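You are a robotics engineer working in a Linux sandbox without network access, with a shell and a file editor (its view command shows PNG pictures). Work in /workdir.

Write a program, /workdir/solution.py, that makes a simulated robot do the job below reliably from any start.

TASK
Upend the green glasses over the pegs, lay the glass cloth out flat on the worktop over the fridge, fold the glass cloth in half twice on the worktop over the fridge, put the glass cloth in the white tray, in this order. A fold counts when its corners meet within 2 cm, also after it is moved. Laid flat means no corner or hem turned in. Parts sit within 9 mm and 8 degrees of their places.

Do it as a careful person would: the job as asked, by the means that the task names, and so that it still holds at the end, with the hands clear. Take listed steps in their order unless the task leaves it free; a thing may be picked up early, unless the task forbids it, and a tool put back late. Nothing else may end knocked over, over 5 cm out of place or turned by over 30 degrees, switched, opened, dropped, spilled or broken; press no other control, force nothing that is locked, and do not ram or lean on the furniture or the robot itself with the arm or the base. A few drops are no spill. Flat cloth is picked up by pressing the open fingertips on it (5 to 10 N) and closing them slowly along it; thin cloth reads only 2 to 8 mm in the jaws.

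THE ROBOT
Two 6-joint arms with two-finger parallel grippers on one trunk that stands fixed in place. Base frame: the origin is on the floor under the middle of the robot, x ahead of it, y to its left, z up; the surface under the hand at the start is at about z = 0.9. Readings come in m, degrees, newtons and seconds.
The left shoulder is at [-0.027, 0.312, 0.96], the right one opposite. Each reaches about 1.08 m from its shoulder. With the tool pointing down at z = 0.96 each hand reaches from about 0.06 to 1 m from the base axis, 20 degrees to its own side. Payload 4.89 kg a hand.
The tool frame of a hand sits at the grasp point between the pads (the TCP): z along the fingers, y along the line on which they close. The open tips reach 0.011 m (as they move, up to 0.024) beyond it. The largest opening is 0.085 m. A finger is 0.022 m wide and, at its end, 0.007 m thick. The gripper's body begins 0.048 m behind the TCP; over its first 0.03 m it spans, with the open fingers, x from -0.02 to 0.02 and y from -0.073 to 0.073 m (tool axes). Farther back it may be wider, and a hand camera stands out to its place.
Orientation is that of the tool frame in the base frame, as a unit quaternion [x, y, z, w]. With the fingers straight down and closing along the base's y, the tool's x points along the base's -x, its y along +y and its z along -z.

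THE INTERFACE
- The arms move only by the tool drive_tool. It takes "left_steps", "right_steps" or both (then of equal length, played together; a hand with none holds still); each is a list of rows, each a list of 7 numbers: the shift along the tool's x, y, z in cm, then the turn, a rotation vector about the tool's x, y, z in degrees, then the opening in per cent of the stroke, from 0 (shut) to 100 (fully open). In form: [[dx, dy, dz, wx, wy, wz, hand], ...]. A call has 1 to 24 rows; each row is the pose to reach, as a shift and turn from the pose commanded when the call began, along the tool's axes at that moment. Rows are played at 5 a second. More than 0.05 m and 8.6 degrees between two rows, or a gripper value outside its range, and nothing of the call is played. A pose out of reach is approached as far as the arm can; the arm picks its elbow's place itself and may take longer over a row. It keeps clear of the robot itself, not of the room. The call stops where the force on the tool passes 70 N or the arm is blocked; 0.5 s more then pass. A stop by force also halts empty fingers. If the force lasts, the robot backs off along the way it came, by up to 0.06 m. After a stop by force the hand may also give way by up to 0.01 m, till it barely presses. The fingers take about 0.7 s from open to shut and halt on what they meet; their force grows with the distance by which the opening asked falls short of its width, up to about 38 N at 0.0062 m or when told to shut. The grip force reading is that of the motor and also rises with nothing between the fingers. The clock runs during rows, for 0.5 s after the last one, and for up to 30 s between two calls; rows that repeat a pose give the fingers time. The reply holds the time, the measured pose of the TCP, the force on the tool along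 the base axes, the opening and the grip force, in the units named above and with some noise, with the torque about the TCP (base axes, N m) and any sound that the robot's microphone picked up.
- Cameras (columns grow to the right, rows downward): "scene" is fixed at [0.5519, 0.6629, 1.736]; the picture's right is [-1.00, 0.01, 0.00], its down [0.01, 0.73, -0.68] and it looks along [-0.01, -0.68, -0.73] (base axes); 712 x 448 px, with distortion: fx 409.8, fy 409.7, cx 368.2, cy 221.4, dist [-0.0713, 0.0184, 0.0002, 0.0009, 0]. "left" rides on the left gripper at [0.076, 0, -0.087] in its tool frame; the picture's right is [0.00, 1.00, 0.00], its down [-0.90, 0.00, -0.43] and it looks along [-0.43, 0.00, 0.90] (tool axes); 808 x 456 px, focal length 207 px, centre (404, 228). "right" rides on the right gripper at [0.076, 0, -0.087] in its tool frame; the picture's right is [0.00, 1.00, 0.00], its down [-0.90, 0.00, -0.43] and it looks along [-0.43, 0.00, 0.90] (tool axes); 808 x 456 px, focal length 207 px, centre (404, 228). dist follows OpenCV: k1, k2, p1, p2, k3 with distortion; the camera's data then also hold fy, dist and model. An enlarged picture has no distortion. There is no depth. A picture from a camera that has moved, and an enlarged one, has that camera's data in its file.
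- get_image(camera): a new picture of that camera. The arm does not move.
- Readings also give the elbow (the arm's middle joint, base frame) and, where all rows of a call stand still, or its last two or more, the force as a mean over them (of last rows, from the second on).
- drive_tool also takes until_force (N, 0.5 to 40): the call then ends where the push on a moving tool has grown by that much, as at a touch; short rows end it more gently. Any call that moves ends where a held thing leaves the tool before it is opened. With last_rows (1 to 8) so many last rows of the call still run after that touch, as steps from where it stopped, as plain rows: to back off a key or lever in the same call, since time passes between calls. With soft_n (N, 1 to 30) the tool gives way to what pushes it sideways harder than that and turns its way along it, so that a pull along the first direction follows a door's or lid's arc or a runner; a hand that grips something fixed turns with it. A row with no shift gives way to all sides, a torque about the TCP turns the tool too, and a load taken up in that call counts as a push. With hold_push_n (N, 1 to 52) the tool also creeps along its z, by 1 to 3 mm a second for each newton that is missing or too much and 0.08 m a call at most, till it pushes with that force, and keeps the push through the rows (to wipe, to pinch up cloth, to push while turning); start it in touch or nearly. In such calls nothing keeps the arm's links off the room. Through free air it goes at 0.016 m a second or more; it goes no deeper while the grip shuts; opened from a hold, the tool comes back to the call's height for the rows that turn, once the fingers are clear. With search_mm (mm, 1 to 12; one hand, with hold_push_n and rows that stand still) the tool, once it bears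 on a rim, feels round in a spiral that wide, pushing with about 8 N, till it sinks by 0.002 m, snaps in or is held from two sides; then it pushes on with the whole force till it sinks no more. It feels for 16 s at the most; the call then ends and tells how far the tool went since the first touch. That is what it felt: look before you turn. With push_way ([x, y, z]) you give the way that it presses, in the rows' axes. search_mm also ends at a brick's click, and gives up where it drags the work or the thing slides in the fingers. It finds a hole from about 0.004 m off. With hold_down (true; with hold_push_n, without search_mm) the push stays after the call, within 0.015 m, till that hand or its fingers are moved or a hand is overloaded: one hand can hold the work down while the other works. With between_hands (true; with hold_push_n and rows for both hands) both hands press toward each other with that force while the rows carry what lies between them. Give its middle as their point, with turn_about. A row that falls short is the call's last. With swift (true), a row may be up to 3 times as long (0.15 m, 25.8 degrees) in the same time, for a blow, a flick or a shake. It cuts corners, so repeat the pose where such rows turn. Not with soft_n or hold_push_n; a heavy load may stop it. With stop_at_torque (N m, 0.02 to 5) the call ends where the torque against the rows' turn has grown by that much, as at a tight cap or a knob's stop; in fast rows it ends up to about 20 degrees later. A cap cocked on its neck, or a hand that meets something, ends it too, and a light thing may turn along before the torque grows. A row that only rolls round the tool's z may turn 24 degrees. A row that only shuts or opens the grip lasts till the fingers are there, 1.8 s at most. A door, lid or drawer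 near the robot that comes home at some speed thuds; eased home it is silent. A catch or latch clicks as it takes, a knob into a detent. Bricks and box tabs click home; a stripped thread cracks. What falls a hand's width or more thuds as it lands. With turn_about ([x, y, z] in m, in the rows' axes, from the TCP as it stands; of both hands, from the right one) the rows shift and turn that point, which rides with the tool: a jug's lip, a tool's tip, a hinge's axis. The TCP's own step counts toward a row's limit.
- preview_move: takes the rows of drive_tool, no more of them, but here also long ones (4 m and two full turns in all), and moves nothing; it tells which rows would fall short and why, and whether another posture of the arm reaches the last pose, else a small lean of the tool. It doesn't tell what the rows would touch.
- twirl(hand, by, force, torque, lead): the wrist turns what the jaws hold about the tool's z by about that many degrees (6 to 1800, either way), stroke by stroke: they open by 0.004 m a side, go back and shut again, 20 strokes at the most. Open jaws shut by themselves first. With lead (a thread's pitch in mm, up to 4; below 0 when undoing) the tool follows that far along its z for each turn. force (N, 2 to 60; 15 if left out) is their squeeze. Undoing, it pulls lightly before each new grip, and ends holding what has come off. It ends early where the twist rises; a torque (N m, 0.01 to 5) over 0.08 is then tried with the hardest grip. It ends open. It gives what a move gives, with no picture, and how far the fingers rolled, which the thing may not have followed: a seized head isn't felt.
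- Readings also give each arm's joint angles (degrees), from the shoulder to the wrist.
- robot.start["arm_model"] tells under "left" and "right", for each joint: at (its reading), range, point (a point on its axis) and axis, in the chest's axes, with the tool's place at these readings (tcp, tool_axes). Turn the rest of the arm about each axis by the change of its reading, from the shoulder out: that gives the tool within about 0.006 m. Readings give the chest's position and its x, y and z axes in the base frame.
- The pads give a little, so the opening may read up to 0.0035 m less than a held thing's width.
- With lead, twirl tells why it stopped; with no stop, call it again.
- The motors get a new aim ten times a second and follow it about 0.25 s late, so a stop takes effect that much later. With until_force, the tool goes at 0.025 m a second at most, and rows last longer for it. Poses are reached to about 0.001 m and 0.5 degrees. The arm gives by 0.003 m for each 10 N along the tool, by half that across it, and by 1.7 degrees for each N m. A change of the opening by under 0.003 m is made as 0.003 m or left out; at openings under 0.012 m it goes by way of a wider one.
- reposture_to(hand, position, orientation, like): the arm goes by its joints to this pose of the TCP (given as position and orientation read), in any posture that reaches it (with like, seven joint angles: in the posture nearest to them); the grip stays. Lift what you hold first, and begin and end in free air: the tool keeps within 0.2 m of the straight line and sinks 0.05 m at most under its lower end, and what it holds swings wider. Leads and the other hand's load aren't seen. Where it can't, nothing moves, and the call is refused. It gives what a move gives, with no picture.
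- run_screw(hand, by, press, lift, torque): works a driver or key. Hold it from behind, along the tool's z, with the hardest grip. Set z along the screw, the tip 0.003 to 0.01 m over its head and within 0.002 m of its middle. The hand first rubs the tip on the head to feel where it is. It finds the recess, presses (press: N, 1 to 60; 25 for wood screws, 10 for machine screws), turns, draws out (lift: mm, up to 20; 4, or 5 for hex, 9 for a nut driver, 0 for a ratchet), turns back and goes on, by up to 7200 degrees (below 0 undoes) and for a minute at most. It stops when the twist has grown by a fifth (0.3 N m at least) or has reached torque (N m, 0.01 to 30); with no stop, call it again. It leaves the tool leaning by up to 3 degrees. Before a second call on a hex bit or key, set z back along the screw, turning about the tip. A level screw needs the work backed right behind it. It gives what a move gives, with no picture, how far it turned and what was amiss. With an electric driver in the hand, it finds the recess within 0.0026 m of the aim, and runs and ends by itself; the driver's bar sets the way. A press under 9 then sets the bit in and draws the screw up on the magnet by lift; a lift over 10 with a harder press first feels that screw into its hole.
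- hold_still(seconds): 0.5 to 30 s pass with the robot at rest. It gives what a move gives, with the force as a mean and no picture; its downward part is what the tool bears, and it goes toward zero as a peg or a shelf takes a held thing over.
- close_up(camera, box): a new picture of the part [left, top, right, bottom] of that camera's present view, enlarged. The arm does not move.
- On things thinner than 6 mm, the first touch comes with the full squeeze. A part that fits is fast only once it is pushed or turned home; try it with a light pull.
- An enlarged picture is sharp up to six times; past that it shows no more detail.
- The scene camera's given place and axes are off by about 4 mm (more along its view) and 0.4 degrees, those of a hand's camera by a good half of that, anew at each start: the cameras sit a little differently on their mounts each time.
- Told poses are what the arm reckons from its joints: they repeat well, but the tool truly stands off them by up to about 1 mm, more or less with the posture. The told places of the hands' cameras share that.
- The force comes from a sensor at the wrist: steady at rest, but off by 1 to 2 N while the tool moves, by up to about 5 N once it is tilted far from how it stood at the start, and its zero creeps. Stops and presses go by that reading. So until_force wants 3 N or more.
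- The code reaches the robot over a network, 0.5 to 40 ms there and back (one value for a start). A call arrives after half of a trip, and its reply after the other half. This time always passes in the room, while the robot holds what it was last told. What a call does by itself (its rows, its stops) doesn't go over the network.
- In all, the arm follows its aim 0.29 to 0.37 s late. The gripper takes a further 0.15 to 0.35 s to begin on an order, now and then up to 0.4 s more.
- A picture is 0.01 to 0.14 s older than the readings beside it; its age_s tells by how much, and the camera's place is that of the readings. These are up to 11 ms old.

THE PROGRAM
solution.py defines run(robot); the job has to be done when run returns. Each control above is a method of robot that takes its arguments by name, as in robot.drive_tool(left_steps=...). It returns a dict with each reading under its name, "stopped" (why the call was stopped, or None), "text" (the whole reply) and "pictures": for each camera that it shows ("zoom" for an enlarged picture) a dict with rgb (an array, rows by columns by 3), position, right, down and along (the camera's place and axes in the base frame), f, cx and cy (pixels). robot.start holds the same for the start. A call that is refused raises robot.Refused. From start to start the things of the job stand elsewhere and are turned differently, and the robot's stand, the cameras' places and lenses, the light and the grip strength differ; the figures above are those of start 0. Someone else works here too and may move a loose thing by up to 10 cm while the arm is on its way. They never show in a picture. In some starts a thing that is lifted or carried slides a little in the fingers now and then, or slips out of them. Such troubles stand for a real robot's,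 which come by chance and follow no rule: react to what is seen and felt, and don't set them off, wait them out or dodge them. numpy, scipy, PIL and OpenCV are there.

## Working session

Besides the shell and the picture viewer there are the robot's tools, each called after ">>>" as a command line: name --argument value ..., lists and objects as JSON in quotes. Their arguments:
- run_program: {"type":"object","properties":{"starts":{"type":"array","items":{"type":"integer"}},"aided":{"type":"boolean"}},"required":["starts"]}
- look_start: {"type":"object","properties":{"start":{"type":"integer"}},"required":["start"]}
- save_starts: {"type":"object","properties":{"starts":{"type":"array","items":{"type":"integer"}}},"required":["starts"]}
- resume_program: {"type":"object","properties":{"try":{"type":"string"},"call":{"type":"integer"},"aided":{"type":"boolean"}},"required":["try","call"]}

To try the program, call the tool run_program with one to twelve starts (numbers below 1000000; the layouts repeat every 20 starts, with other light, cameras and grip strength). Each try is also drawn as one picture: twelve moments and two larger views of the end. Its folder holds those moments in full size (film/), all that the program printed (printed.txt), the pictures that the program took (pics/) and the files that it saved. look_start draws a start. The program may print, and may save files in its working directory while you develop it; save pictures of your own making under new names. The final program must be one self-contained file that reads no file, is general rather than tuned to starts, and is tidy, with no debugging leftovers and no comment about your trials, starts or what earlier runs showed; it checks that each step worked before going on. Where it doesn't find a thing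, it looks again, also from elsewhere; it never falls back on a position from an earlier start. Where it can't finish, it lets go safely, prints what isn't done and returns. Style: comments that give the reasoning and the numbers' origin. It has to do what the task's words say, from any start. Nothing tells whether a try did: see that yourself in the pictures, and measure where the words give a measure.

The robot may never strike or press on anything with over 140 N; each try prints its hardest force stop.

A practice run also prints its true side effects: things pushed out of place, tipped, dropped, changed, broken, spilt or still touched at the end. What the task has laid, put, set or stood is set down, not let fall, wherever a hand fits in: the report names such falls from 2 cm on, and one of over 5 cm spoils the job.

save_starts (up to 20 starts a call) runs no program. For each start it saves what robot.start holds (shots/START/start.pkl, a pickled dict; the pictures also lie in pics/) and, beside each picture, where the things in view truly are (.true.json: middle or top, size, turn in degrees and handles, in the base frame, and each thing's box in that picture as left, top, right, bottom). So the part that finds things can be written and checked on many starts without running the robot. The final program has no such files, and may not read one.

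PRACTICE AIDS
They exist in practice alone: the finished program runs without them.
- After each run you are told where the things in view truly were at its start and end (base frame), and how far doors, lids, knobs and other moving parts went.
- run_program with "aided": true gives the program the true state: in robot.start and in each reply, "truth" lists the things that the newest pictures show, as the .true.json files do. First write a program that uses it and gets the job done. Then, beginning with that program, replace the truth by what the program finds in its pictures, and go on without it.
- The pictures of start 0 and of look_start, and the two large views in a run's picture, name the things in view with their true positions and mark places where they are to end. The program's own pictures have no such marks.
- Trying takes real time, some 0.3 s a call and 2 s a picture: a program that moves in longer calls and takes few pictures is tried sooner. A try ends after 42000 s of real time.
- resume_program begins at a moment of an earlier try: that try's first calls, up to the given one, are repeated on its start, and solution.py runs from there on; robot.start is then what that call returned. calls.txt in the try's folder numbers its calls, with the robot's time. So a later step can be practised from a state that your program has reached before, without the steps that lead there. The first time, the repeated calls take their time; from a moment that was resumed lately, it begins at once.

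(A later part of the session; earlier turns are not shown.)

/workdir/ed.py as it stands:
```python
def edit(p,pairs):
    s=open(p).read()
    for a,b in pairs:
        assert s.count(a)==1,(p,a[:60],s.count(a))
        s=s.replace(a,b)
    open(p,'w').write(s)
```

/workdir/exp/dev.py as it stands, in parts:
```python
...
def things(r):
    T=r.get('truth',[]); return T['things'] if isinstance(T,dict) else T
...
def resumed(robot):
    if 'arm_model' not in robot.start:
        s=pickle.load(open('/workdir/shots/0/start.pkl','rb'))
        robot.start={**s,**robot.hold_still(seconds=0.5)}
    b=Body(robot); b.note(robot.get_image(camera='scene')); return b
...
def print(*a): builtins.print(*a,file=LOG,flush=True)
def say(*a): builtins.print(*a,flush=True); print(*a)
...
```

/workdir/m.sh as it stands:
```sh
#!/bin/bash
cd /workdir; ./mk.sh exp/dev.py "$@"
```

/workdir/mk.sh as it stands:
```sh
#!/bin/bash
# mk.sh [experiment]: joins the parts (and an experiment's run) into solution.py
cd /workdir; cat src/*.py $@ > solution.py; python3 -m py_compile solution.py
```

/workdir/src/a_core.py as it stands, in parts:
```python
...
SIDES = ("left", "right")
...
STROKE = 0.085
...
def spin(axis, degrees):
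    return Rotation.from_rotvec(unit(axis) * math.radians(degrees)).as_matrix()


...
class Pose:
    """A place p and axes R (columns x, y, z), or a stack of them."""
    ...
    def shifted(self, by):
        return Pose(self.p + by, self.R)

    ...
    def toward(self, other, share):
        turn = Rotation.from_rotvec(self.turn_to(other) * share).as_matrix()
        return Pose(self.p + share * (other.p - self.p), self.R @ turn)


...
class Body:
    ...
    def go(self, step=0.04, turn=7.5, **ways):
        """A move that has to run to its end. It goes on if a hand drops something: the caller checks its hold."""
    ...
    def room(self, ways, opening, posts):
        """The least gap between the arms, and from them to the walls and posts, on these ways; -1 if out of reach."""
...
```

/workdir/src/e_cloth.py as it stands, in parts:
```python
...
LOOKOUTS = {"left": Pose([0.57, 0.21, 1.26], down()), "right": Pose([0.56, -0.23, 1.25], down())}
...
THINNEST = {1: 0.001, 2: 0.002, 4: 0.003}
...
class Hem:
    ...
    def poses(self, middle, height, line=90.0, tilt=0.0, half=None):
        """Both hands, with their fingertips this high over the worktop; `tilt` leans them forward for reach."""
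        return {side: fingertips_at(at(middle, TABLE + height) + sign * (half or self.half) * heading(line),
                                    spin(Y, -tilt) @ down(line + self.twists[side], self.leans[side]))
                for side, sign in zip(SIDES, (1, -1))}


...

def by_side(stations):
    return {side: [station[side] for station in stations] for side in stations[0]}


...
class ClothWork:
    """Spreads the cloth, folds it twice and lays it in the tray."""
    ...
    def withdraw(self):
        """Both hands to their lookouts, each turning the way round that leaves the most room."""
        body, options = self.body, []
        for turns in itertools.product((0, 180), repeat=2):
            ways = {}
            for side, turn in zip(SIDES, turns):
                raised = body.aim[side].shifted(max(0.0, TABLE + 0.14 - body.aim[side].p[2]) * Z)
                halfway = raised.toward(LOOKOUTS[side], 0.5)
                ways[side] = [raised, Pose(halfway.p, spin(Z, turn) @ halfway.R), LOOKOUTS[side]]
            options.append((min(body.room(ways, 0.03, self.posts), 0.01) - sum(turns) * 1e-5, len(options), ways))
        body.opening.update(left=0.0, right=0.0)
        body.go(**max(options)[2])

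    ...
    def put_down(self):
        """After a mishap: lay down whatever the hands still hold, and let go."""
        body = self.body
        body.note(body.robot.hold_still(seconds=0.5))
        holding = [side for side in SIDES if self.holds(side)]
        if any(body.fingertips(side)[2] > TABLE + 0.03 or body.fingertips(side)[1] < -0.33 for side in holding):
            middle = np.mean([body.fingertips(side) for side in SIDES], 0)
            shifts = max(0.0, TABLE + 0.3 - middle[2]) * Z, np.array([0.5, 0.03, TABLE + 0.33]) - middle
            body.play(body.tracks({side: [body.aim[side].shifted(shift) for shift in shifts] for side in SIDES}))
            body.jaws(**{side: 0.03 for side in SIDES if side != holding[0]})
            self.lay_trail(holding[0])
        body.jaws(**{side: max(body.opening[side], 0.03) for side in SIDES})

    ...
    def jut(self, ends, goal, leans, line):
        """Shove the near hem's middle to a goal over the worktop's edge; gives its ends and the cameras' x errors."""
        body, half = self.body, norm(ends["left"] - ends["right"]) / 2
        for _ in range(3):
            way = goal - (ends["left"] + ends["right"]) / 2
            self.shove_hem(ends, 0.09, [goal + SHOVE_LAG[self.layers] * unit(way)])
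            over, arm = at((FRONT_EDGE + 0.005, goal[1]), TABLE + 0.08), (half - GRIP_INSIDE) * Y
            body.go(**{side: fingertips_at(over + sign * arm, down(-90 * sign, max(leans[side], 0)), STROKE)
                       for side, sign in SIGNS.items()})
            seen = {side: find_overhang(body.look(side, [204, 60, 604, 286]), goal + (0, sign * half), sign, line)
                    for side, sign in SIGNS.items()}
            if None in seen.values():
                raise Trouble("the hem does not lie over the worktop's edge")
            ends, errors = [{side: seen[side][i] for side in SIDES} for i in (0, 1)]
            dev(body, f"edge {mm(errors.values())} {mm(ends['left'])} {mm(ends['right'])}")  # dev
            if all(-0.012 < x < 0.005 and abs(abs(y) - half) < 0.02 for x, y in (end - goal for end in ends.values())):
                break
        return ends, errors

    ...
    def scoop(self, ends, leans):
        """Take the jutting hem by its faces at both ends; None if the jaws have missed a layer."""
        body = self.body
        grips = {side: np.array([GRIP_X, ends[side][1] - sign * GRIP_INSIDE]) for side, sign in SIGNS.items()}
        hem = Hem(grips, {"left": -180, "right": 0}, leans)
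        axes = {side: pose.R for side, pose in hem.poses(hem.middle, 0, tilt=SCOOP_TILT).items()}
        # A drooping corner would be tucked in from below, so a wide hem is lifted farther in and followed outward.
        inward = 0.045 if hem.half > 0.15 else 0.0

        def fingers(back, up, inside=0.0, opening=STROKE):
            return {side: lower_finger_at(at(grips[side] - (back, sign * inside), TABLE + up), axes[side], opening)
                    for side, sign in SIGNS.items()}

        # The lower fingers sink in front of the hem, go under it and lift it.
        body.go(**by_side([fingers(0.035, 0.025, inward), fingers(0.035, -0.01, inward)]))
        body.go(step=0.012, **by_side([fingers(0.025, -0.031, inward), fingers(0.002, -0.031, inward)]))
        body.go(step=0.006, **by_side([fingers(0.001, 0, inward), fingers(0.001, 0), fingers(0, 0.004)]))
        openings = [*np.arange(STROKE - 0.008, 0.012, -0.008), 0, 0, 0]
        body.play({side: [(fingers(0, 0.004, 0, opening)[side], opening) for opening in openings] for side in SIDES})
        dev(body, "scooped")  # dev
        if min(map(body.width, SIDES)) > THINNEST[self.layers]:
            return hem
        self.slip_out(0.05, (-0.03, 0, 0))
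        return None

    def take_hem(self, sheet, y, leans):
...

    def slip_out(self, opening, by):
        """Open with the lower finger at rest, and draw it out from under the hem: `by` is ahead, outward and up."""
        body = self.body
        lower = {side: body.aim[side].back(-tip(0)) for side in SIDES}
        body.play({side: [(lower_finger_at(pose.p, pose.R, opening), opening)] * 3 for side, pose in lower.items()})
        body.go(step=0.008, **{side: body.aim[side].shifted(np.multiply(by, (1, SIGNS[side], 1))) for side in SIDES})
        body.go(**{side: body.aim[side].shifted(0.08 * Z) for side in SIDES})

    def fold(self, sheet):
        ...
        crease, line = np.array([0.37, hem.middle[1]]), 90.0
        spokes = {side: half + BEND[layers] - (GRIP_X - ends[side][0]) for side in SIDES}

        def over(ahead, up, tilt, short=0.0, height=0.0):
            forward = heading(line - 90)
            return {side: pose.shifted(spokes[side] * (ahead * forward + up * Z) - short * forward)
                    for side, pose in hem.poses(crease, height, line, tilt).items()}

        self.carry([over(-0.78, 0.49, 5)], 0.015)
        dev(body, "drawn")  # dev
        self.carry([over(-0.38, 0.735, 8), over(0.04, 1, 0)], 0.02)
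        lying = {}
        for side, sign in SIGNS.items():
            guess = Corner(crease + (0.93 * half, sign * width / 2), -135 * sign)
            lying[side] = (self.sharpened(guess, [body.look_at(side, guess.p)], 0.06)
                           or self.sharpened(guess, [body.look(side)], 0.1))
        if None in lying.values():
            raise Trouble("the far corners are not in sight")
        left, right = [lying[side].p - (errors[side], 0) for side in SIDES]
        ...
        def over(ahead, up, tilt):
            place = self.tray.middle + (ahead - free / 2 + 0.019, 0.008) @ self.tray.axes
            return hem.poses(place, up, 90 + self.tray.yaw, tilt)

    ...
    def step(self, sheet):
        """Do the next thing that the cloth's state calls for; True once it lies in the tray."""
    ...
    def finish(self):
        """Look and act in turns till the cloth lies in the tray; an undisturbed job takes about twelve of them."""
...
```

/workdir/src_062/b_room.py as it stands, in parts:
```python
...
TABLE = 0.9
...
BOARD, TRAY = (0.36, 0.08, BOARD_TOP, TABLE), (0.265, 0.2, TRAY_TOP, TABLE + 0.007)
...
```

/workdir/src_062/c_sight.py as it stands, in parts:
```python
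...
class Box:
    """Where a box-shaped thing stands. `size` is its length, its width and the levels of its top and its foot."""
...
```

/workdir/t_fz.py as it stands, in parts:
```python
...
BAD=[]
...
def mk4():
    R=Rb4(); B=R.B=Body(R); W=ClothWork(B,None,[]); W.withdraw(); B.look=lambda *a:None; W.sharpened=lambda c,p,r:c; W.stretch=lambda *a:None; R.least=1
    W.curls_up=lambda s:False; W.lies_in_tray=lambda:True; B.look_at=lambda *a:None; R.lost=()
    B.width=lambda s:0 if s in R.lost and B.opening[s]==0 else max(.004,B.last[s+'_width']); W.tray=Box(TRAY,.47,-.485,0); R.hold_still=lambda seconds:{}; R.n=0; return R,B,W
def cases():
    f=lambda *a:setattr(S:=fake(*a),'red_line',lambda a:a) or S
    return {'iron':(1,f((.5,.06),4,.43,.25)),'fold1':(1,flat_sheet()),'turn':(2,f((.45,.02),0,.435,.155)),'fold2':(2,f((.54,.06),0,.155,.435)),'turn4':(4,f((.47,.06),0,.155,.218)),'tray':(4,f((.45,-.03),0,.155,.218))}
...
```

```bash
cd /workdir && python - <<'E'
from ed import edit
edit('src/e_cloth.py',[
('''        """Both hands to their lookouts, each turning the way round that leaves the most room."""
        body, options = self.body, []
        for turns in itertools.product((0, 180), repeat=2):
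            ways = {}
            for side, turn in zip(SIDES, turns):
                raised = body.aim[side].shifted(max(0.0, TABLE + 0.14 - body.aim[side].p[2]) * Z)
                halfway = raised.toward(LOOKOUTS[side], 0.5)
                ways[side] = [raised, Pose(halfway.p, spin(Z, turn) @ halfway.R), LOOKOUTS[side]]
''','''        """Both hands to their lookouts, each turning the way round that leaves the most room."""
        body, options = self.body, []
        for turns in itertools.product((0, 180), repeat=2):
            ways = {}
            for side, turn in zip(SIDES, turns):
                free, raised = [body.aim[side].shifted(rising(body.aim[side].p, height)) for height in (0.05, 0.14)]
                halfway = raised.toward(LOOKOUTS[side], 0.5)
                ways[side] = [free, raised, Pose(halfway.p, spin(Z, turn) @ halfway.R), LOOKOUTS[side]]
'''),
('''def by_side(stations):''','''def rising(place, height):
    """The shift that takes a place at least this high over the worktop.

    Rising straight up at the front edge would swing the right elbow against the wall, so from 5 cm up it goes ahead.
    """
    return np.maximum(np.array([min(0.45, 3 * height), -np.inf, TABLE + height]) - place, 0)


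def by_side(stations):'''),
('shifts = max(0.0, TABLE + 0.3 - middle[2]) * Z, np.array([0.5, 0.03, TABLE + 0.33]) - middle','shifts = rising(middle, 0.3), np.array([0.5, 0.03, TABLE + 0.33]) - middle'),
])
E
cat > t_fz2.py <<'E'
from t_fz import *
for name in ('fold1','fold2','tray'):
  for dy in (-.02,0,.02):
    for miss in (0,1):
        layers,S=cases()[name]; R,B,W=mk4(); W.layers=layers; W.facing=name=='tray'
        ns['find_overhang']=lambda p,c,s,l:(c+(0,dy*.95),0.0)
        if miss: R.lost=SIDES
        R.wall=1
        try: W.step(S)
        except Trouble as e: W.put_down()
        W.withdraw(); print(name,dy,miss,round(R.wall,3),R.where,round(R.least,3),BAD[:1]); BAD.clear()
E
python t_fz2.py; python t_fz.py 0.012 2>&1 | cut -c1-220 | head -90
```

```text
fold1 -0.02 0 0.011 ['go', 'carry', 'fold', 'step'] 0.139 []
fold1 -0.02 1 -0.046 ['go', 'slip_out', 'scoop', 'take_hem'] 0.139 []
fold1 0 0 0.012 ['go', 'carry', 'fold', 'step'] 0.139 []
fold1 0 1 -0.037 ['go', 'slip_out', 'scoop', 'take_hem'] 0.139 []
fold1 0.02 0 0.017 ['go', 'carry', 'fold', 'step'] 0.139 [('   unsound', 'left', array([0.28, 0.23, 0.92]), array([[ 36., -24., 158., 158., 117., -57.]]))]
fold1 0.02 1 -0.025 ['go', 'slip_out', 'scoop', 'take_hem'] 0.139 [('   unsound', 'left', array([0.28, 0.23, 0.92]), array([[ 36., -24., 158., 158., 117., -57.]]))]
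fold2 -0.02 0 0.011 ['go', 'carry', 'fold', 'step'] 0.034 []
fold2 -0.02 1 0.012 ['go', 'shove_hem', 'jut', 'take_hem'] 0.034 []
fold2 0 0 0.026 ['go', 'carry', 'fold', 'step'] 0.034 []
fold2 0 1 0.017 ['go', 'shove_hem', 'jut', 'take_hem'] 0.034 []
fold2 0.02 0 0.041 ['go', 'carry', 'fold', 'step'] 0.034 [('   unsound', 'left', array([0.29, 0.14, 0.92]), array([[ 36., -14., 157., 179.,  99., -61.]]))]
fold2 0.02 1 0.023 ['go', 'shove_hem', 'jut', 'take_hem'] 0.034 [('   unsound', 'left', array([0.29, 0.14, 0.92]), array([[ 36., -14., 157., 179.,  99., -61.]]))]
tray -0.02 0 0.019 ['go', 'scoop', 'take_hem', 'put_in_tray'] 0.023 []
tray -0.02 1 -0.025 ['go', 'slip_out', 'scoop', 'take_hem'] 0.035 []
tray 0 0 0.028 ['go', 'scoop', 'take_hem', 'put_in_tray'] 0.023 []
tray 0 1 -0.015 ['go', 'shove_hem', 'jut', 'take_hem'] 0.035 []
tray 0.02 0 0.028 ['go', 'put_in_tray', 'step'] 0.023 []
tray 0.02 1 -0.006 ['go', 'shove_hem', 'jut', 'take_hem'] 0.035 []
('iron', 6, np.float64(0.044), ['go', 'withdraw', 'mk4', 'one'], np.float64(0.186))
('fold1', 18, np.float64(0.012), ['go', 'carry', 'fold', 'step'], np.float64(0.139))
('turn', 5, np.float64(0.044), ['go', 'withdraw', 'mk4', 'one'], np.float64(0.111))
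('fold2', 19, np.float64(0.026), ['go', 'carry', 'fold', 'step'], np.float64(0.034))
('turn4', 7, np.float64(0.044), ['go', 'withdraw', 'mk4', 'one'], np.float64(0.153))
('tray', 22, np.float64(0.028), ['go', 'scoop', 'take_hem', 'put_in_tray'], np.float64(0.023))
```

```bash
cd /workdir && python - <<'E'
from ed import edit
edit('src/e_cloth.py',[
('''        self.slip_out(0.05, (-0.03, 0, 0))
        return None
''','''        self.slip_out(0.05, (-0.03, 0, 0), 0.02)
        # The hands come upright as they rise, which keeps the right elbow off the wall.
        body.go(**hem.poses(hem.middle + (0.08, 0), 0.1))
        return None
'''),
('def slip_out(self, opening, by):','def slip_out(self, opening, by, rise=0.08):'),
('body.go(**{side: body.aim[side].shifted(0.08 * Z) for side in SIDES})','body.go(**{side: body.aim[side].shifted(rise * Z) for side in SIDES})'),
('over(-0.78, 0.49, 5)','over(-0.78, 0.49, 0)'),
('over(-0.38, 0.735, 8)','over(-0.38, 0.735, 4)'),
])
E
python t_fz2.py | cut -c1-110
```

```text
fold1 -0.02 0 0.013 ['go', 'carry', 'take_hem', 'fold'] 0.139 []
fold1 -0.02 1 -0.013 ['go', 'slip_out', 'scoop', 'take_hem'] 0.139 []
fold1 0 0 0.019 ['go', 'scoop', 'take_hem', 'fold'] 0.139 []
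fold1 0 1 -0.002 ['go', 'slip_out', 'scoop', 'take_hem'] 0.139 []
fold1 0.02 0 0.023 ['go', 'scoop', 'take_hem', 'fold'] 0.139 [('   unsound', 'left', array([0.28, 0.23, 0.92])
fold1 0.02 1 0.012 ['go', 'slip_out', 'scoop', 'take_hem'] 0.139 [('   unsound', 'left', array([0.28, 0.23, 0.
fold2 -0.02 0 0.02 ['go', 'carry', 'fold', 'step'] 0.034 []
fold2 -0.02 1 0.068 ['go', 'jut', 'take_hem', 'fold'] 0.034 []
fold2 0 0 0.033 ['go', 'carry', 'fold', 'step'] 0.034 []
fold2 0 1 0.068 ['go', 'jut', 'take_hem', 'fold'] 0.034 []
fold2 0.02 0 0.047 ['go', 'carry', 'fold', 'step'] 0.034 [('   unsound', 'left', array([0.29, 0.14, 0.92]), ar
fold2 0.02 1 0.068 ['go', 'jut', 'take_hem', 'fold'] 0.034 [('   unsound', 'left', array([0.29, 0.14, 0.92]), 
tray -0.02 0 0.019 ['go', 'scoop', 'take_hem', 'put_in_tray'] 0.023 []
tray -0.02 1 0.014 ['go', 'slip_out', 'scoop', 'take_hem'] 0.035 []
tray 0 0 0.028 ['go', 'scoop', 'take_hem', 'put_in_tray'] 0.023 []
tray 0 1 0.026 ['go', 'scoop', 'take_hem', 'put_in_tray'] 0.035 []
tray 0.02 0 0.028 ['go', 'put_in_tray', 'step'] 0.023 []
tray 0.02 1 0.035 ['go', 'scoop', 'take_hem', 'put_in_tray'] 0.035 []
```

```bash
cd /workdir && python - <<'E'
from ed import edit
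edit('src/e_cloth.py',[
('self.slip_out(0.05, (-0.03, 0, 0), 0.02)','self.slip_out(STROKE, (-0.03, -inward, 0), 0.015)'),
])
E
python t_fz2.py | cut -c1-110
cat > exp/e45.py <<'E'


def run(robot):
    b=resumed(robot); T=things(b.last); t=[t for t in T if t['name']=='white tray'][0]
    posts=[(*t['centre'][:2],1.056) for t in T if 'juice' in t['name']]
    W=ClothWork(b,Box(TRAY,*t['centre'][:2],t['yaw']),posts); W.pulled=2; W.ironings=2
    old=ClothWork.scoop; first=[MISS]
    def scoop(self,*a):
        keep=dict(THINNEST)
        if self.layers not in first and MISS: THINNEST[self.layers]=.02; first.append(self.layers)
        try: return old(self,*a)
        finally: THINNEST.update(keep)
    ClothWork.scoop=scoop
    try: W.finish(); say('done')
    except Exception as e: say('TROUBLE',repr(e)[:100],round(b.last['time']))
MISS=False
E
./m.sh exp/e45.py; python t_cn.py 62 "(146,147)" "range(0,8)"
```

```text
fold1 -0.02 0 0.013 ['go', 'carry', 'take_hem', 'fold'] 0.139 []
fold1 -0.02 1 0.014 ['go', 'scoop', 'take_hem', 'fold'] 0.139 []
fold1 0 0 0.019 ['go', 'scoop', 'take_hem', 'fold'] 0.139 []
fold1 0 1 0.019 ['go', 'scoop', 'take_hem', 'fold'] 0.139 []
fold1 0.02 0 0.023 ['go', 'scoop', 'take_hem', 'fold'] 0.139 [('   unsound', 'left', array([0.28, 0.23, 0.92])
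fold1 0.02 1 0.023 ['go', 'scoop', 'take_hem', 'fold'] 0.139 [('   unsound', 'left', array([0.28, 0.23, 0.92])
fold2 -0.02 0 0.02 ['go', 'carry', 'fold', 'step'] 0.034 []
fold2 -0.02 1 0.068 ['go', 'jut', 'take_hem', 'fold'] 0.034 []
fold2 0 0 0.033 ['go', 'carry', 'fold', 'step'] 0.034 []
fold2 0 1 0.068 ['go', 'jut', 'take_hem', 'fold'] 0.034 []
fold2 0.02 0 0.047 ['go', 'carry', 'fold', 'step'] 0.034 [('   unsound', 'left', array([0.29, 0.14, 0.92]), ar
fold2 0.02 1 0.068 ['go', 'jut', 'take_hem', 'fold'] 0.034 [('   unsound', 'left', array([0.29, 0.14, 0.92]), 
tray -0.02 0 0.019 ['go', 'scoop', 'take_hem', 'put_in_tray'] 0.023 []
tray -0.02 1 0.019 ['go', 'scoop', 'take_hem', 'put_in_tray'] 0.035 []
tray 0 0 0.028 ['go', 'scoop', 'take_hem', 'put_in_tray'] 0.023 []
tray 0 1 0.028 ['go', 'scoop', 'take_hem', 'put_in_tray'] 0.035 []
tray 0.02 0 0.028 ['go', 'put_in_tray', 'step'] 0.023 []
tray 0.02 1 0.035 ['go', 'scoop', 'take_hem', 'put_in_tray'] 0.035 []146 c163 327 0.237 [134. 222. 145. 227.] n0 slant 1
146 c168 340 0.441 [175. 259. 204. 273.] n2 slant 45
146 c198 397 0.691 [420. 230. 432. 219.] n3 slant -4
146 c207 417 0.933 [427. 303. 429. 281.] n3 slant 2
146 c214 433 0.927 [302. 433. 275. 426.] n4 slant -3
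146 c222 450 0.922 [435. 272. 431. 301.] n4 slant 6
146 c232 474 0.953 [436. 304. 426. 301.] n4 slant 13
146 c240 489 0.967 [440. 307. 430. 303.] n4 slant 9
147 c163 311 0.253 [136. 232. 156. 226.] n1 slant 0
147 c168 324 0.452 [175. 264. 209. 274.] n2 slant 42
147 c198 383 0.698 [411. 245. 434. 213.] n3 slant 1
147 c207 403 0.909 [424. 302. 423. 275.] n3 slant 8
147 c215 419 0.898 [298. 426. 270. 424.] n2 slant 1
147 c223 435 0.901 [424. 268. 423. 299.] n4 slant 9
147 c232 457 0.936 [433. 298. 421. 300.] n4 slant 19
147 c240 471 0.950 [436. 305. 428. 304.] n4 slant 9
```

```bash
cd /workdir && sed -i 's/W.ironings=2/W.ironings=2; W.slant=.015/' exp/e45.py && ./m.sh exp/e45.py
```

```text
(no output)
```

>>> resume_program --try "062_start146" --call 246 --aided true

```text
start 146: the program ran to its end; ended at 1141 s after 396 calls; force stops 0; side effects: none; picture: runs/063_start146/film.png
truly, at the start (base frame, m): peg board middle [0.842, -0.25, 0.947], turned -95.0 degrees; green juice glass middle [0.573, -0.119, 0.97], turned -103.0 degrees; green juice glass middle [0.634, -0.285, 0.97], turned -99.0 degrees; green juice glass middle [0.738, -0.34, 0.97], turned -130.0 degrees; green juice glass middle [0.707, -0.425, 0.97], turned -96.0 degrees; green juice glass middle [0.741, -0.53, 0.97], turned -116.0 degrees; glass cloth middle [0.473, -0.271, 0.916], its own corners [[0.364, -0.347, 0.901], [0.594, -0.361, 0.903], [0.588, -0.199, 0.901], [0.357, -0.215, 0.901]], 28% lying open; worktop over the fridge top [0.57, 0.06, 0.9], turned -90.0 degrees; cloth tray top [0.48, -0.478, 0.904], turned 2.0 degrees; white tray middle [0.48, -0.478, 0.915], turned 2.0 degrees
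truly, at the end (base frame, m): peg board middle [0.842, -0.25, 0.947], turned -95.0 degrees; green juice glass middle [0.85, -0.183, 0.986], turned 3.0 degrees; green juice glass middle [0.844, -0.252, 0.986], turned -12.0 degrees; green juice glass middle [0.83, -0.394, 0.986], turned -19.0 degrees; green juice glass middle [0.857, -0.114, 0.986], turned -113.0 degrees; green juice glass middle [0.835, -0.325, 0.986], turned -54.0 degrees; glass cloth middle [0.466, -0.478, 0.91], its own corners [[0.355, -0.404, 0.908], [0.369, -0.403, 0.91], [0.373, -0.395, 0.908], [0.37, -0.399, 0.905]], 26% lying open; worktop over the fridge top [0.57, 0.06, 0.9], turned -90.0 degrees; cloth tray top [0.48, -0.478, 0.904], turned 2.0 degrees; white tray middle [0.48, -0.478, 0.915], turned 2.0 degrees; small wine glass middle [0.62, 0.495, 0.976], turned -90.0 degrees
truly, parts that move: kitchen scale tare button slides from 0 (shut) to 2 (open) mm: -0 at the start, -0 to -0 on the way, -0 at the end; fridge wall switch turns from 0 (shut) to 14 (open) degrees: -0 at the start, -0 to -0 on the way, -0 at the end; kettle switch turns from 0 (shut) to 14 (open) degrees: 0 at the start, 0 to 0 on the way, 0 at the end; kettle lid turns from 0 (shut) to 82 (open) degrees: -0 at the start, -0 to -0 on the way, -0 at the end; top right counter drawer slides from 0 (shut) to 655 (open) mm: 0 at the start, 0 to 0 on the way, 0 at the end
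fold spoilt 2 (446,128,445,138) 0.446
done
```

>>> resume_program --try "062_start147" --call 246 --aided true

```text
start 147: the program ran to its end; ended at 2364 s after 1129 calls; force stops 0; side effects: none; picture: runs/064_start147/film.png
truly, at the start (base frame, m): peg board middle [0.789, -0.341, 0.947], turned -89.0 degrees; green juice glass middle [0.657, -0.084, 0.97], turned -127.0 degrees; green juice glass middle [0.692, -0.269, 0.97], turned -107.0 degrees; green juice glass middle [0.696, -0.351, 0.97], turned -88.0 degrees; green juice glass middle [0.704, -0.444, 0.97], turned -85.0 degrees; green juice glass middle [0.676, -0.528, 0.97], turned -77.0 degrees; glass cloth middle [0.473, -0.271, 0.916], its own corners [[0.364, -0.347, 0.901], [0.594, -0.361, 0.903], [0.588, -0.199, 0.901], [0.357, -0.215, 0.901]], 28% lying open; worktop over the fridge top [0.57, 0.06, 0.9], turned -90.0 degrees; cloth tray top [0.496, -0.486, 0.904], turned 0.0 degrees; white tray middle [0.496, -0.486, 0.915], turned 0.0 degrees
truly, at the end (base frame, m): peg board middle [0.789, -0.341, 0.947], turned -89.0 degrees; green juice glass middle [0.788, -0.204, 0.986], turned -53.0 degrees; green juice glass middle [0.792, -0.411, 0.986], turned -163.0 degrees; green juice glass middle [0.791, -0.341, 0.986], turned -152.0 degrees; green juice glass middle [0.792, -0.479, 0.986], turned 146.0 degrees; green juice glass middle [0.787, -0.268, 0.986], turned 107.0 degrees; glass cloth middle [0.424, 0.058, 0.906], its own corners [[0.338, 0.237, 0.901], [0.356, -0.119, 0.917], [0.524, -0.166, 0.902], [0.542, 0.238, 0.901]], 66% lying open; worktop over the fridge top [0.57, 0.06, 0.9], turned -90.0 degrees; cloth tray top [0.496, -0.486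, 0.904], turned 0.0 degrees; small wine glass middle [0.62, 0.495, 0.976], turned -90.0 degrees; teaspoon middle [0.65, 0.415, 0.907], turned -4.0 degrees; white tray middle [0.496, -0.486, 0.915], turned 0.0 degrees
truly, parts that move: kitchen scale tare button slides from 0 (shut) to 2 (open) mm: -0 at the start, -0 to -0 on the way, -0 at the end; fridge wall switch turns from 0 (shut) to 14 (open) degrees: -0 at the start, -0 to -0 on the way, -0 at the end; top right counter drawer slides from 0 (shut) to 655 (open) mm: 0 at the start, 0 to 0 on the way, 0 at the end; kettle switch turns from 0 (shut) to 14 (open) degrees: 0 at the start, 0 to 0 on the way, 0 at the end; second right counter drawer slides from 0 (shut) to 655 (open) mm: 0 at the start, 0 to 0 on the way, 0 at the end
   mishap the jaws do not get all the cloth's layers 563
fold spoilt 2 (439,140,427,149) 0.449
   mishap the fingers do not catch the cloth 847
   mishap a corner of the cloth is not where it was 862
   mishap the fingers do not catch the cloth 1075
   mishap stopped in row 8 (left hand): the held thing left  1336
   mishap a corner of the cloth is not where it was 1548
   mishap a corner of the cloth is not where it was 1564
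   mishap stopped in row 8 (left hand): the held thing left  1688
   mishap the cloth has caught on a finger 1695
   mishap a corner of the cloth is not where it was 2187
TROUBLE Trouble('the cloth does not come right') 2364
```

```bash
cd /workdir && head -24 runs/063_start146/log.txt | cut -c1-190; echo; head -70 runs/064_start147/log.txt | cut -c1-190
```

```text
   S 0.967 (439,306,433,305) (361,-167)43S90 (668,-159)136L67 (669,274)-132S58 (363,272)-51L89
505 survey L(570,210,336)w0.0 R(560,-230,325)w0.0 T 1.0 (668,270,4) (670,-165,1) (357,-170,1) (362,271,1) D 539 534
   dent 7 -14
   blunt 10
== fold1
   line 0.038000000000000006
516 shoved L(373,175,-0)w86.0 R(374,-144,1)w86.0 T 0.99 (591,235,2) (593,-200,1) (289,-207,-13) (285,233,-2) D 536 531
   over 0.23 0.27 -5
   over 0.16 0.24 3
518 edge (1,2) (282,230) (280,-207) L(302,213,77)w85.1 R(302,-182,76)w85.1 T 0.99 (590,235,3) (592,-200,1) (290,-207,-14) (283,232,-4) D 534 531
529 scooped L(293,208,3)w2.1 R(292,-186,1)w0.0 T 0.99 (585,238,2) (593,-198,1) (290,-207,-14) (282,226,19) D 534 526
542 shoved L(369,172,1)w85.6 R(368,-144,1)w85.6 T 0.98 (586,235,3) (583,-200,1) (284,-200,-19) (278,234,-3) D 530 530
   over 0.23 0.28 -2
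   over 0.17 0.19 -2
544 edge (1,2) (277,231) (270,-201) L(303,212,77)w85.1 R(303,-181,77)w85.1 T 0.97 (586,235,3) (583,-199,1) (285,-200,-21) (278,234,-4) D 530 530
555 scooped L(294,210,5)w2.1 R(294,-178,1)w0.0 T 0.96 (580,238,1) (577,-200,1) (293,-200,-30) (281,226,25) D 525 519
570 shoved L(364,171,0)w85.6 R(363,-141,0)w86.0 T 0.95 (580,238,1) (577,-200,1) (284,-199,-26) (275,230,-12) D 529 526
   over 0.23 0.27 -3
   over 0.17 0.23 0
572 edge (0,2) (271,228) (264,-201) L(303,210,77)w85.1 R(303,-178,76)w84.9 T 0.95 (580,238,1) (577,-200,1) (293,-200,-31) (275,230,-13) D 525 526
584 scooped L(294,206,3)w1.6 R(295,-179,1)w9.9 T 0.93 (571,235,1) (565,-203,1) (295,-203,-1) (275,206,31) D 518 502
   span 0.398 [ 0.2 -2.9  0.1] [0.3 1.2 1. ]
589 drawn L(265,212,67)w1.6 R(270,-186,63)w9.9 T 0.89 (526,233,1) (521,-201,1) (269,-208,60) (265,211,100) D 514 495
   tip (512,231) (525,233)

   S 0.946 (435,303,429,305) (365,-169)43S54 (668,-164)131L87 (667,267)-131S77 (363,266)-52L89
486 survey L(570,209,335)w0.0 R(561,-230,325)w0.0 T 1.0 (669,268,5) (668,-162,3) (359,-171,1) (359,269,1) D 537 530
   dent 9 -12
   blunt 13
== fold1
   line 0.037500000000000006
494 shoved L(373,174,0)w86.5 R(374,-141,1)w86.5 T 0.97 (589,239,5) (591,-193,2) (289,-204,-14) (286,235,-10) D 535 526
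   over 0.22 0.24 -3
   over 0.17 0.25 1
497 edge (1,-3) (278,230) (280,-203) L(302,211,76)w85.1 R(302,-180,77)w84.8 T 0.97 (588,238,5) (590,-193,3) (289,-204,-14) (283,234,-11) D 534 526
507 scooped L(293,208,5)w2.5 R(292,-181,2)w0.0 T 0.97 (582,242,4) (590,-191,4) (288,-204,-14) (280,229,23) D 534 522
519 shoved L(368,171,1)w86.0 R(368,-141,1)w85.7 T 0.96 (582,242,4) (589,-191,4) (289,-198,-12) (283,232,-6) D 529 522
   over 0.22 0.24 -1
   over 0.18 0.25 -4
521 edge (2,-3) (280,231) (280,-197) L(302,211,76)w85.1 R(303,-178,77)w85.1 T 0.96 (582,242,4) (589,-191,4) (288,-199,-13) (282,233,-7) D 530 524
532 scooped L(295,210,5)w2.5 R(294,-175,1)w0.0 T 0.97 (583,242,5) (589,-191,4) (287,-200,-16) (282,230,23) D 532 521
543 shoved L(365,170,1)w86.0 R(365,-137,1)w85.7 T 0.95 (581,241,5) (581,-192,2) (286,-198,-22) (276,229,-16) D 530 520
   over 0.22 0.24 -3
   over 0.18 0.18 1
545 edge (2,-3) (269,227) (269,-199) L(302,208,76)w84.8 R(302,-176,77)w85.1 T 0.95 (581,240,5) (580,-192,2) (286,-198,-24) (277,230,-18) D 529 520
556 scooped L(293,204,2)w2.8 R(292,-178,1)w0.0 T 0.94 (571,245,4) (579,-189,4) (289,-198,-28) (290,230,5) D 526 509
Going on with the cloth, though the jaws do not get all the cloth's layers.
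   mishap the jaws do not get all the cloth's layers 563
   S 0.791 (424,243,429,267) (309,-193)43S90 (552,-201)129L82 (578,230)-130S84 (311,232)-47L89
570 survey L(572,212,330)w0.0 R(561,-230,321)w0.0 T 0.89 (579,230,6) (550,-202,1) (291,-189,-50) (290,239,-19) D 512 512
   dent 5 -10
   blunt 13
578 shoved L(578,164,1)w86.8 R(561,-230,321)w0.0 T 0.96 (637,228,6) (555,-200,1) (290,-154,-41) (348,270,1) D 518 514
   S 0.876 (433,249,431,292) (557,-199)122L85 (638,225)-136S79 (351,268)-64L92
585 survey L(570,210,336)w0.0 R(561,-230,321)w0.0 T 0.97 (641,224,5) (555,-200,1) (291,-154,-41) (347,270,1) D 517 514
   dent 13 -33
   blunt 11
593 shoved L(633,167,1)w86.0 R(561,-230,321)w0.0 T 0.98 (698,223,3) (573,-194,1) (278,-118,-12) (419,294,1) D 541 512
   S 0.924 (432,273,431,289) (309,-128)39S90 (574,-194)114L86 (698,220)-142S68 (421,293)-72L84
599 survey L(570,209,331)w0.0 R(561,-230,321)w0.0 T 0.99 (701,220,4) (573,-194,1) (278,-118,-12) (418,294,1) D 542 512
   dent 15 -38
   blunt 13
607 shoved L(688,169,1)w86.0 R(561,-230,321)w0.0 T 0.98 (759,219,4) (599,-187,1) (306,-85,1) (487,312,1) D 546 511
   S 0.936 (431,308,440,290) (599,-185)109L79 (763,227)-145S36 (490,312)-78L81 (306,-78)14S54
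613 survey L(569,211,331)w0.0 R(561,-230,321)w0.0 T 0.99 (761,215,5) (599,-187,1) (306,-85,1) (487,312,1) D 545 511
   dent 21 -18
   blunt 13
629 shoved L(588,221,0)w86.8 R(588,-100,-0)w86.8 T 0.98 (666,269,5) (665,-161,1) (360,-181,1) (363,256,1) D 544 515
   S 0.94 (433,301,425,298) (364,-179)45S90 (665,-160)133L89 (663,268)-126S80 (367,255)-53L89
636 survey L(570,210,336)w0.0 R(560,-230,326)w0.0 T 0.99 (666,268,6) (665,-161,1) (359,-181,1) (363,256,1) D 544 515
   dent 12 -22
   blunt 13
   curl (11,1,0,14)
645 shoved L(417,207,1)w86.0 R(616,-110,1)w85.7 T 1.0 (667,267,6) (668,-167,9) (359,-181,1) (360,261,1) D 544 527
   S 0.952 (436,304,432,302) (364,-178)44S89 (669,-166)133L86 (664,267)-126S80 (364,259)-53L87
652 survey L(571,210,330)w0.0 R(561,-230,323)w0.0 T 1.0 (667,267,6) (669,-166,3) (359,-181,1) (359,260,1) D 544 527
   dent 9 -14
   blunt 10
660 shoved L(415,210,1)w85.7 R(618,-118,1)w86.0 T 1.0 (667,265,6) (668,-169,12) (358,-178,1) (358,263,1) D 540 532
   S 0.946 (433,304,432,302) (363,-175)40S84 (669,-168)133L88 (664,265)-128S83 (364,259)-52L89
667 survey L(571,212,331)w0.0 R(559,-230,323)w0.0 T 1.0 (667,265,6) (668,-169,3) (358,-177,1) (359,261,1) D 539 530
   dent 8 -12
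   blunt 11
== fold1
   line 0.037500000000000006
675 shoved L(373,172,1)w86.0 R(374,-140,0)w86.5 T 0.97 (588,242,5) (590,-192,2) (290,-201,-14) (288,233,-13) D 534 522
   over 0.22 0.24 -2
   over 0.17 0.25 -1
678 edge (1,-3) (277,230) (280,-200) L(303,210,80)w85.1 R(303,-179,80)w85.1 T 0.97 (587,241,5) (589,-192,2) (289,-201,-15) (287,233,-13) D 533 522
689 scooped L(295,207,7)w2.0 R(294,-178,4)w0.0 T 0.98 (582,245,4) (590,-191,4) (287,-201,-15) (281,227,26) D 535 520
700 shoved L(368,170,1)w85.7 R(368,-139,1)w85.7 T 0.94 (584,238,6) (574,-196,2) (294,-198,-31) (280,233,-14) D 525 520
   over 0.22 0.24 0
   over 0.17 0.17 -1
703 edge (2,-3) (272,230) (262,-198) L(302,209,76)w85.1 R(303,-178,77)w85.1 T 0.94 (584,238,6) (574,-196,1) (294,-198,-31) (280,233,-14) D 525 520
707 shoved L(368,169,1)w86.0 R(367,-138,1)w86.0 T 0.95 (586,238,6) (573,-196,3) (285,-197,-15) (284,232,-12) D 529 517
```

```bash
cd /workdir && ls runs/063_start146/pics | head -40 | grep png | tr '\n' ' '; echo; ls runs/064_start147/pics | grep png | sort -n | head -24 | tr '\n' ' '; echo; for r in 056 057 058 059 060 061; do for d in runs/${r}_*; do [ -f $d/log.txt ] && awk -v d=$d '/== fold1/{f=1} /== fold2|== flat/{f=0} f&&/ edge /{e=$0} f&&/scooped/{split(e,a," "); split($0,b," "); print substr(d,6), a[4],a[5],a[12],a[13],"|",b[3],b[4],b[9],b[10]}' $d/log.txt; done; done | sed 's/_start/ /' | cut -c1-170 | head -90
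```

```text
291_scene.png 293_zoom.png 294_zoom.png 295_scene.png 300_scene.png 303_zoom.png 304_zoom.png 305_scene.png 310_scene.png 318_scene.png 321_zoom.png 322_zoom.png 323_scene.png 328_scene.png 337_scene.png 340_zoom.png 341_zoom.png 342_scene.png 347_scene.png 351_scene.png 
290_scene.png 292_zoom.png 293_zoom.png 294_scene.png 298_scene.png 301_zoom.png 302_zoom.png 303_scene.png 308_scene.png 316_scene.png 319_zoom.png 320_zoom.png 321_scene.png 326_scene.png 334_scene.png 337_zoom.png 338_zoom.png 339_scene.png 344_scene.png 352_zoom.png 353_zoom.png 354_scene.png 358_scene.png 362_zoom.png 
056 101 (285,234) (283,-201) (593,243,1) (593,-196,1) | L(294,211,4)w2.0 R(293,-179,1)w1.5 (587,247,1) (593,-195,1)
056 102 (280,230) (282,-195) (592,243,1) (593,-198,1) | L(294,209,4)w1.6 R(294,-174,4)w1.6 (592,243,1) (593,-198,1)
056 104 (276,228) (276,-197) (589,240,1) (587,-200,1) | L(295,206,7)w2.1 R(294,-175,7)w2.1 (581,243,1) (585,-198,1)
056 105 (286,233) (284,-194) (594,239,1) (591,-201,1) | L(293,211,1)w1.6 R(292,-172,2)w1.9 (592,238,1) (587,-202,1)
056 107 (282,235) (284,-195) (595,241,1) (594,-198,1) | L(294,214,4)w1.6 R(294,-173,4)w1.6 (594,242,1) (594,-198,1)
056 108 (285,236) (284,-199) (595,245,1) (595,-197,1) | L(294,215,4)w1.7 R(294,-177,4)w2.0 (594,245,1) (595,-197,1)
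056 109 (280,232) (286,-199) (593,247,1) (598,-194,1) | L(294,210,5)w2.0 R(294,-177,5)w1.6 (589,249,1) (596,-193,1)
056 110 (280,230) (278,-199) (291,-198,-13) (285,234,-5) | L(297,209,6)w2.0 R(296,-176,6)w2.0 (282,-195,25) (283,228,24)
058 112 (280,230) (280,-201) (593,243,1) (592,-198,1) | L(294,208,6)w1.9 R(295,-179,4)w1.5 (589,245,1) (593,-196,1)
058 113 (278,228) (278,-197) (591,241,1) (590,-199,1) | L(293,206,3)w2.1 R(294,-175,6)w2.3 (590,240,1) (586,-200,1)
058 114 (277,229) (277,-203) (590,239,1) (589,-202,1) | L(295,207,7)w1.9 R(295,-181,7)w1.9 (582,241,1) (585,-201,1)
058 115 (276,231) (276,-198) (588,242,1) (589,-198,1) | L(294,209,6)w1.9 R(295,-175,6)w1.9 (581,242,1) (583,-199,1)
058 116 (276,227) (279,-198) (590,241,1) (592,-199,1) | L(294,205,4)w2.0 R(294,-176,4)w1.6 (589,242,1) (593,-198,1)
058 117 (278,234) (276,-200) (593,238,1) (590,-203,1) | L(293,212,4)w2.7 R(294,-178,6)w1.9 (588,239,1) (583,-203,1)
058 118 (278,231) (278,-198) (287,228,-11) (284,-200,-8) | L(292,209,1)w1.9 R(294,-177,5)w1.9 (294,230,-3) (282,-194,23)
058 119 (276,228) (279,-197) (587,245,1) (591,-195,1) | L(293,206,5)w2.2 R(293,-175,4)w2.2 (586,244,1) (587,-197,1)
058 120 (280,232) (280,-196) (591,244,1) (591,-196,1) | L(294,210,4)w1.7 R(294,-174,5)w2.0 (591,244,1) (589,-198,1)
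058 121 (277,225) (277,-201) (282,-199,-10) (283,230,-8) | L(295,202,7)w1.9 R(295,-180,4)w1.6 (285,-197,18) (282,225,25)
058 122 (282,232) (282,-197) (594,-198,4) (576,216,1) | L(292,211,1)w1.6 R(293,-176,4)w2.4 (587,-203,2) (576,215,1)
058 123 (276,226) (278,-200) (589,242,1) (591,-199,1) | L(293,204,3)w4.0 R(293,-178,5)w2.5 (590,241,1) (586,-201,1)
059 118 (276,231) (278,-197) (283,228,-9) (284,-201,-7) | L(295,210,6)w1.9 R(296,-175,7)w1.9 (283,226,22) (282,-192,26)
061 124 (283,224) (278,-203) (589,-204,4) (593,225,1) | L(293,202,1)w1.6 R(294,-182,5)w2.0 (583,-208,4) (592,224,1)
061 126 (280,235) (283,-193) (593,-199,8) (591,227,1) | L(293,213,4)w2.7 R(293,-172,2)w1.5 (590,-200,7) (584,228,1)
061 126 (285,235) (282,-192) (284,236,-4) (283,-192,-3) | L(294,213,4)w3.6 R(293,-170,5)w2.4 (282,231,21) (282,-189,21)
061 127 (278,228) (282,-194) (585,244,10) (589,-187,4) | L(294,206,6)w1.9 R(294,-172,5)w1.7 (583,245,9) (589,-187,4)
061 128 (282,237) (283,-195) (592,245,1) (592,-194,1) | L(294,215,6)w2.0 R(293,-174,3)w2.0 (582,250,1) (589,-191,1)
061 128 (284,230) (282,-197) (587,-210,7) (587,216,23) | L(295,208,5)w2.0 R(295,-175,4)w2.0 (582,-209,7) (576,219,23)
061 129 (282,231) (280,-199) (287,228,-8) (284,-198,-2) | L(292,208,1)w1.5 R(292,-177,1)w1.5 (285,227,12) (289,-198,6)
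061 130 (281,234) (282,-197) (593,247,1) (594,-195,1) | L(294,212,5)w2.9 R(293,-176,3)w2.0 (587,248,1) (588,-194,1)
061 131 (273,222) (284,-191) (285,-194,0) (284,225,4) | L(293,201,3)w5.3 R(293,-170,3)w5.3 (283,-188,18) (295,220,18)
061 131 (277,230) (282,-193) (286,-195,-6) (285,230,3) | L(294,207,4)w2.3 R(293,-172,2)w1.7 (285,-193,13) (282,226,21)
061 132 (285,234) (282,-199) (592,-208,2) (594,227,1) | L(294,211,4)w1.5 R(294,-177,5)w2.0 (587,-211,2) (594,226,1)
061 134 (280,233) (282,-204) (594,240,1) (595,-201,1) | L(295,211,6)w2.0 R(294,-182,4)w1.6 (586,243,1) (594,-199,1)
061 134 (284,233) (284,-198) (285,228,1) (287,-195,2) | L(295,210,5)w1.6 R(295,-176,4)w1.6 (289,232,12) (287,-194,15)
061 135 (284,232) (282,-202) (596,240,1) (595,-201,1) | L(294,209,4)w1.5 R(294,-180,4)w1.5 (595,240,1) (594,-201,1)
```

```bash
cd /workdir && python - <<'E'
import cv2,numpy as np
a='runs/063_start146/pics/'; b='runs/064_start147/pics/'
L=lambda f:cv2.resize(cv2.imread(f),(700,395))
def S(f):
    im=cv2.imread(f)[120:345,330:730-18]; return cv2.resize(im,(700,395),interpolation=cv2.INTER_CUBIC)
cv2.imwrite('v/a.png',np.vstack([np.hstack([L(a+'303_zoom.png'),L(a+'304_zoom.png')]),np.hstack([L(b+'301_zoom.png'),L(b+'302_zoom.png')]),np.hstack([S(a+'305_scene.png'),S(a+'310_scene.png')])]))
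E
```

```text
(no output)
```

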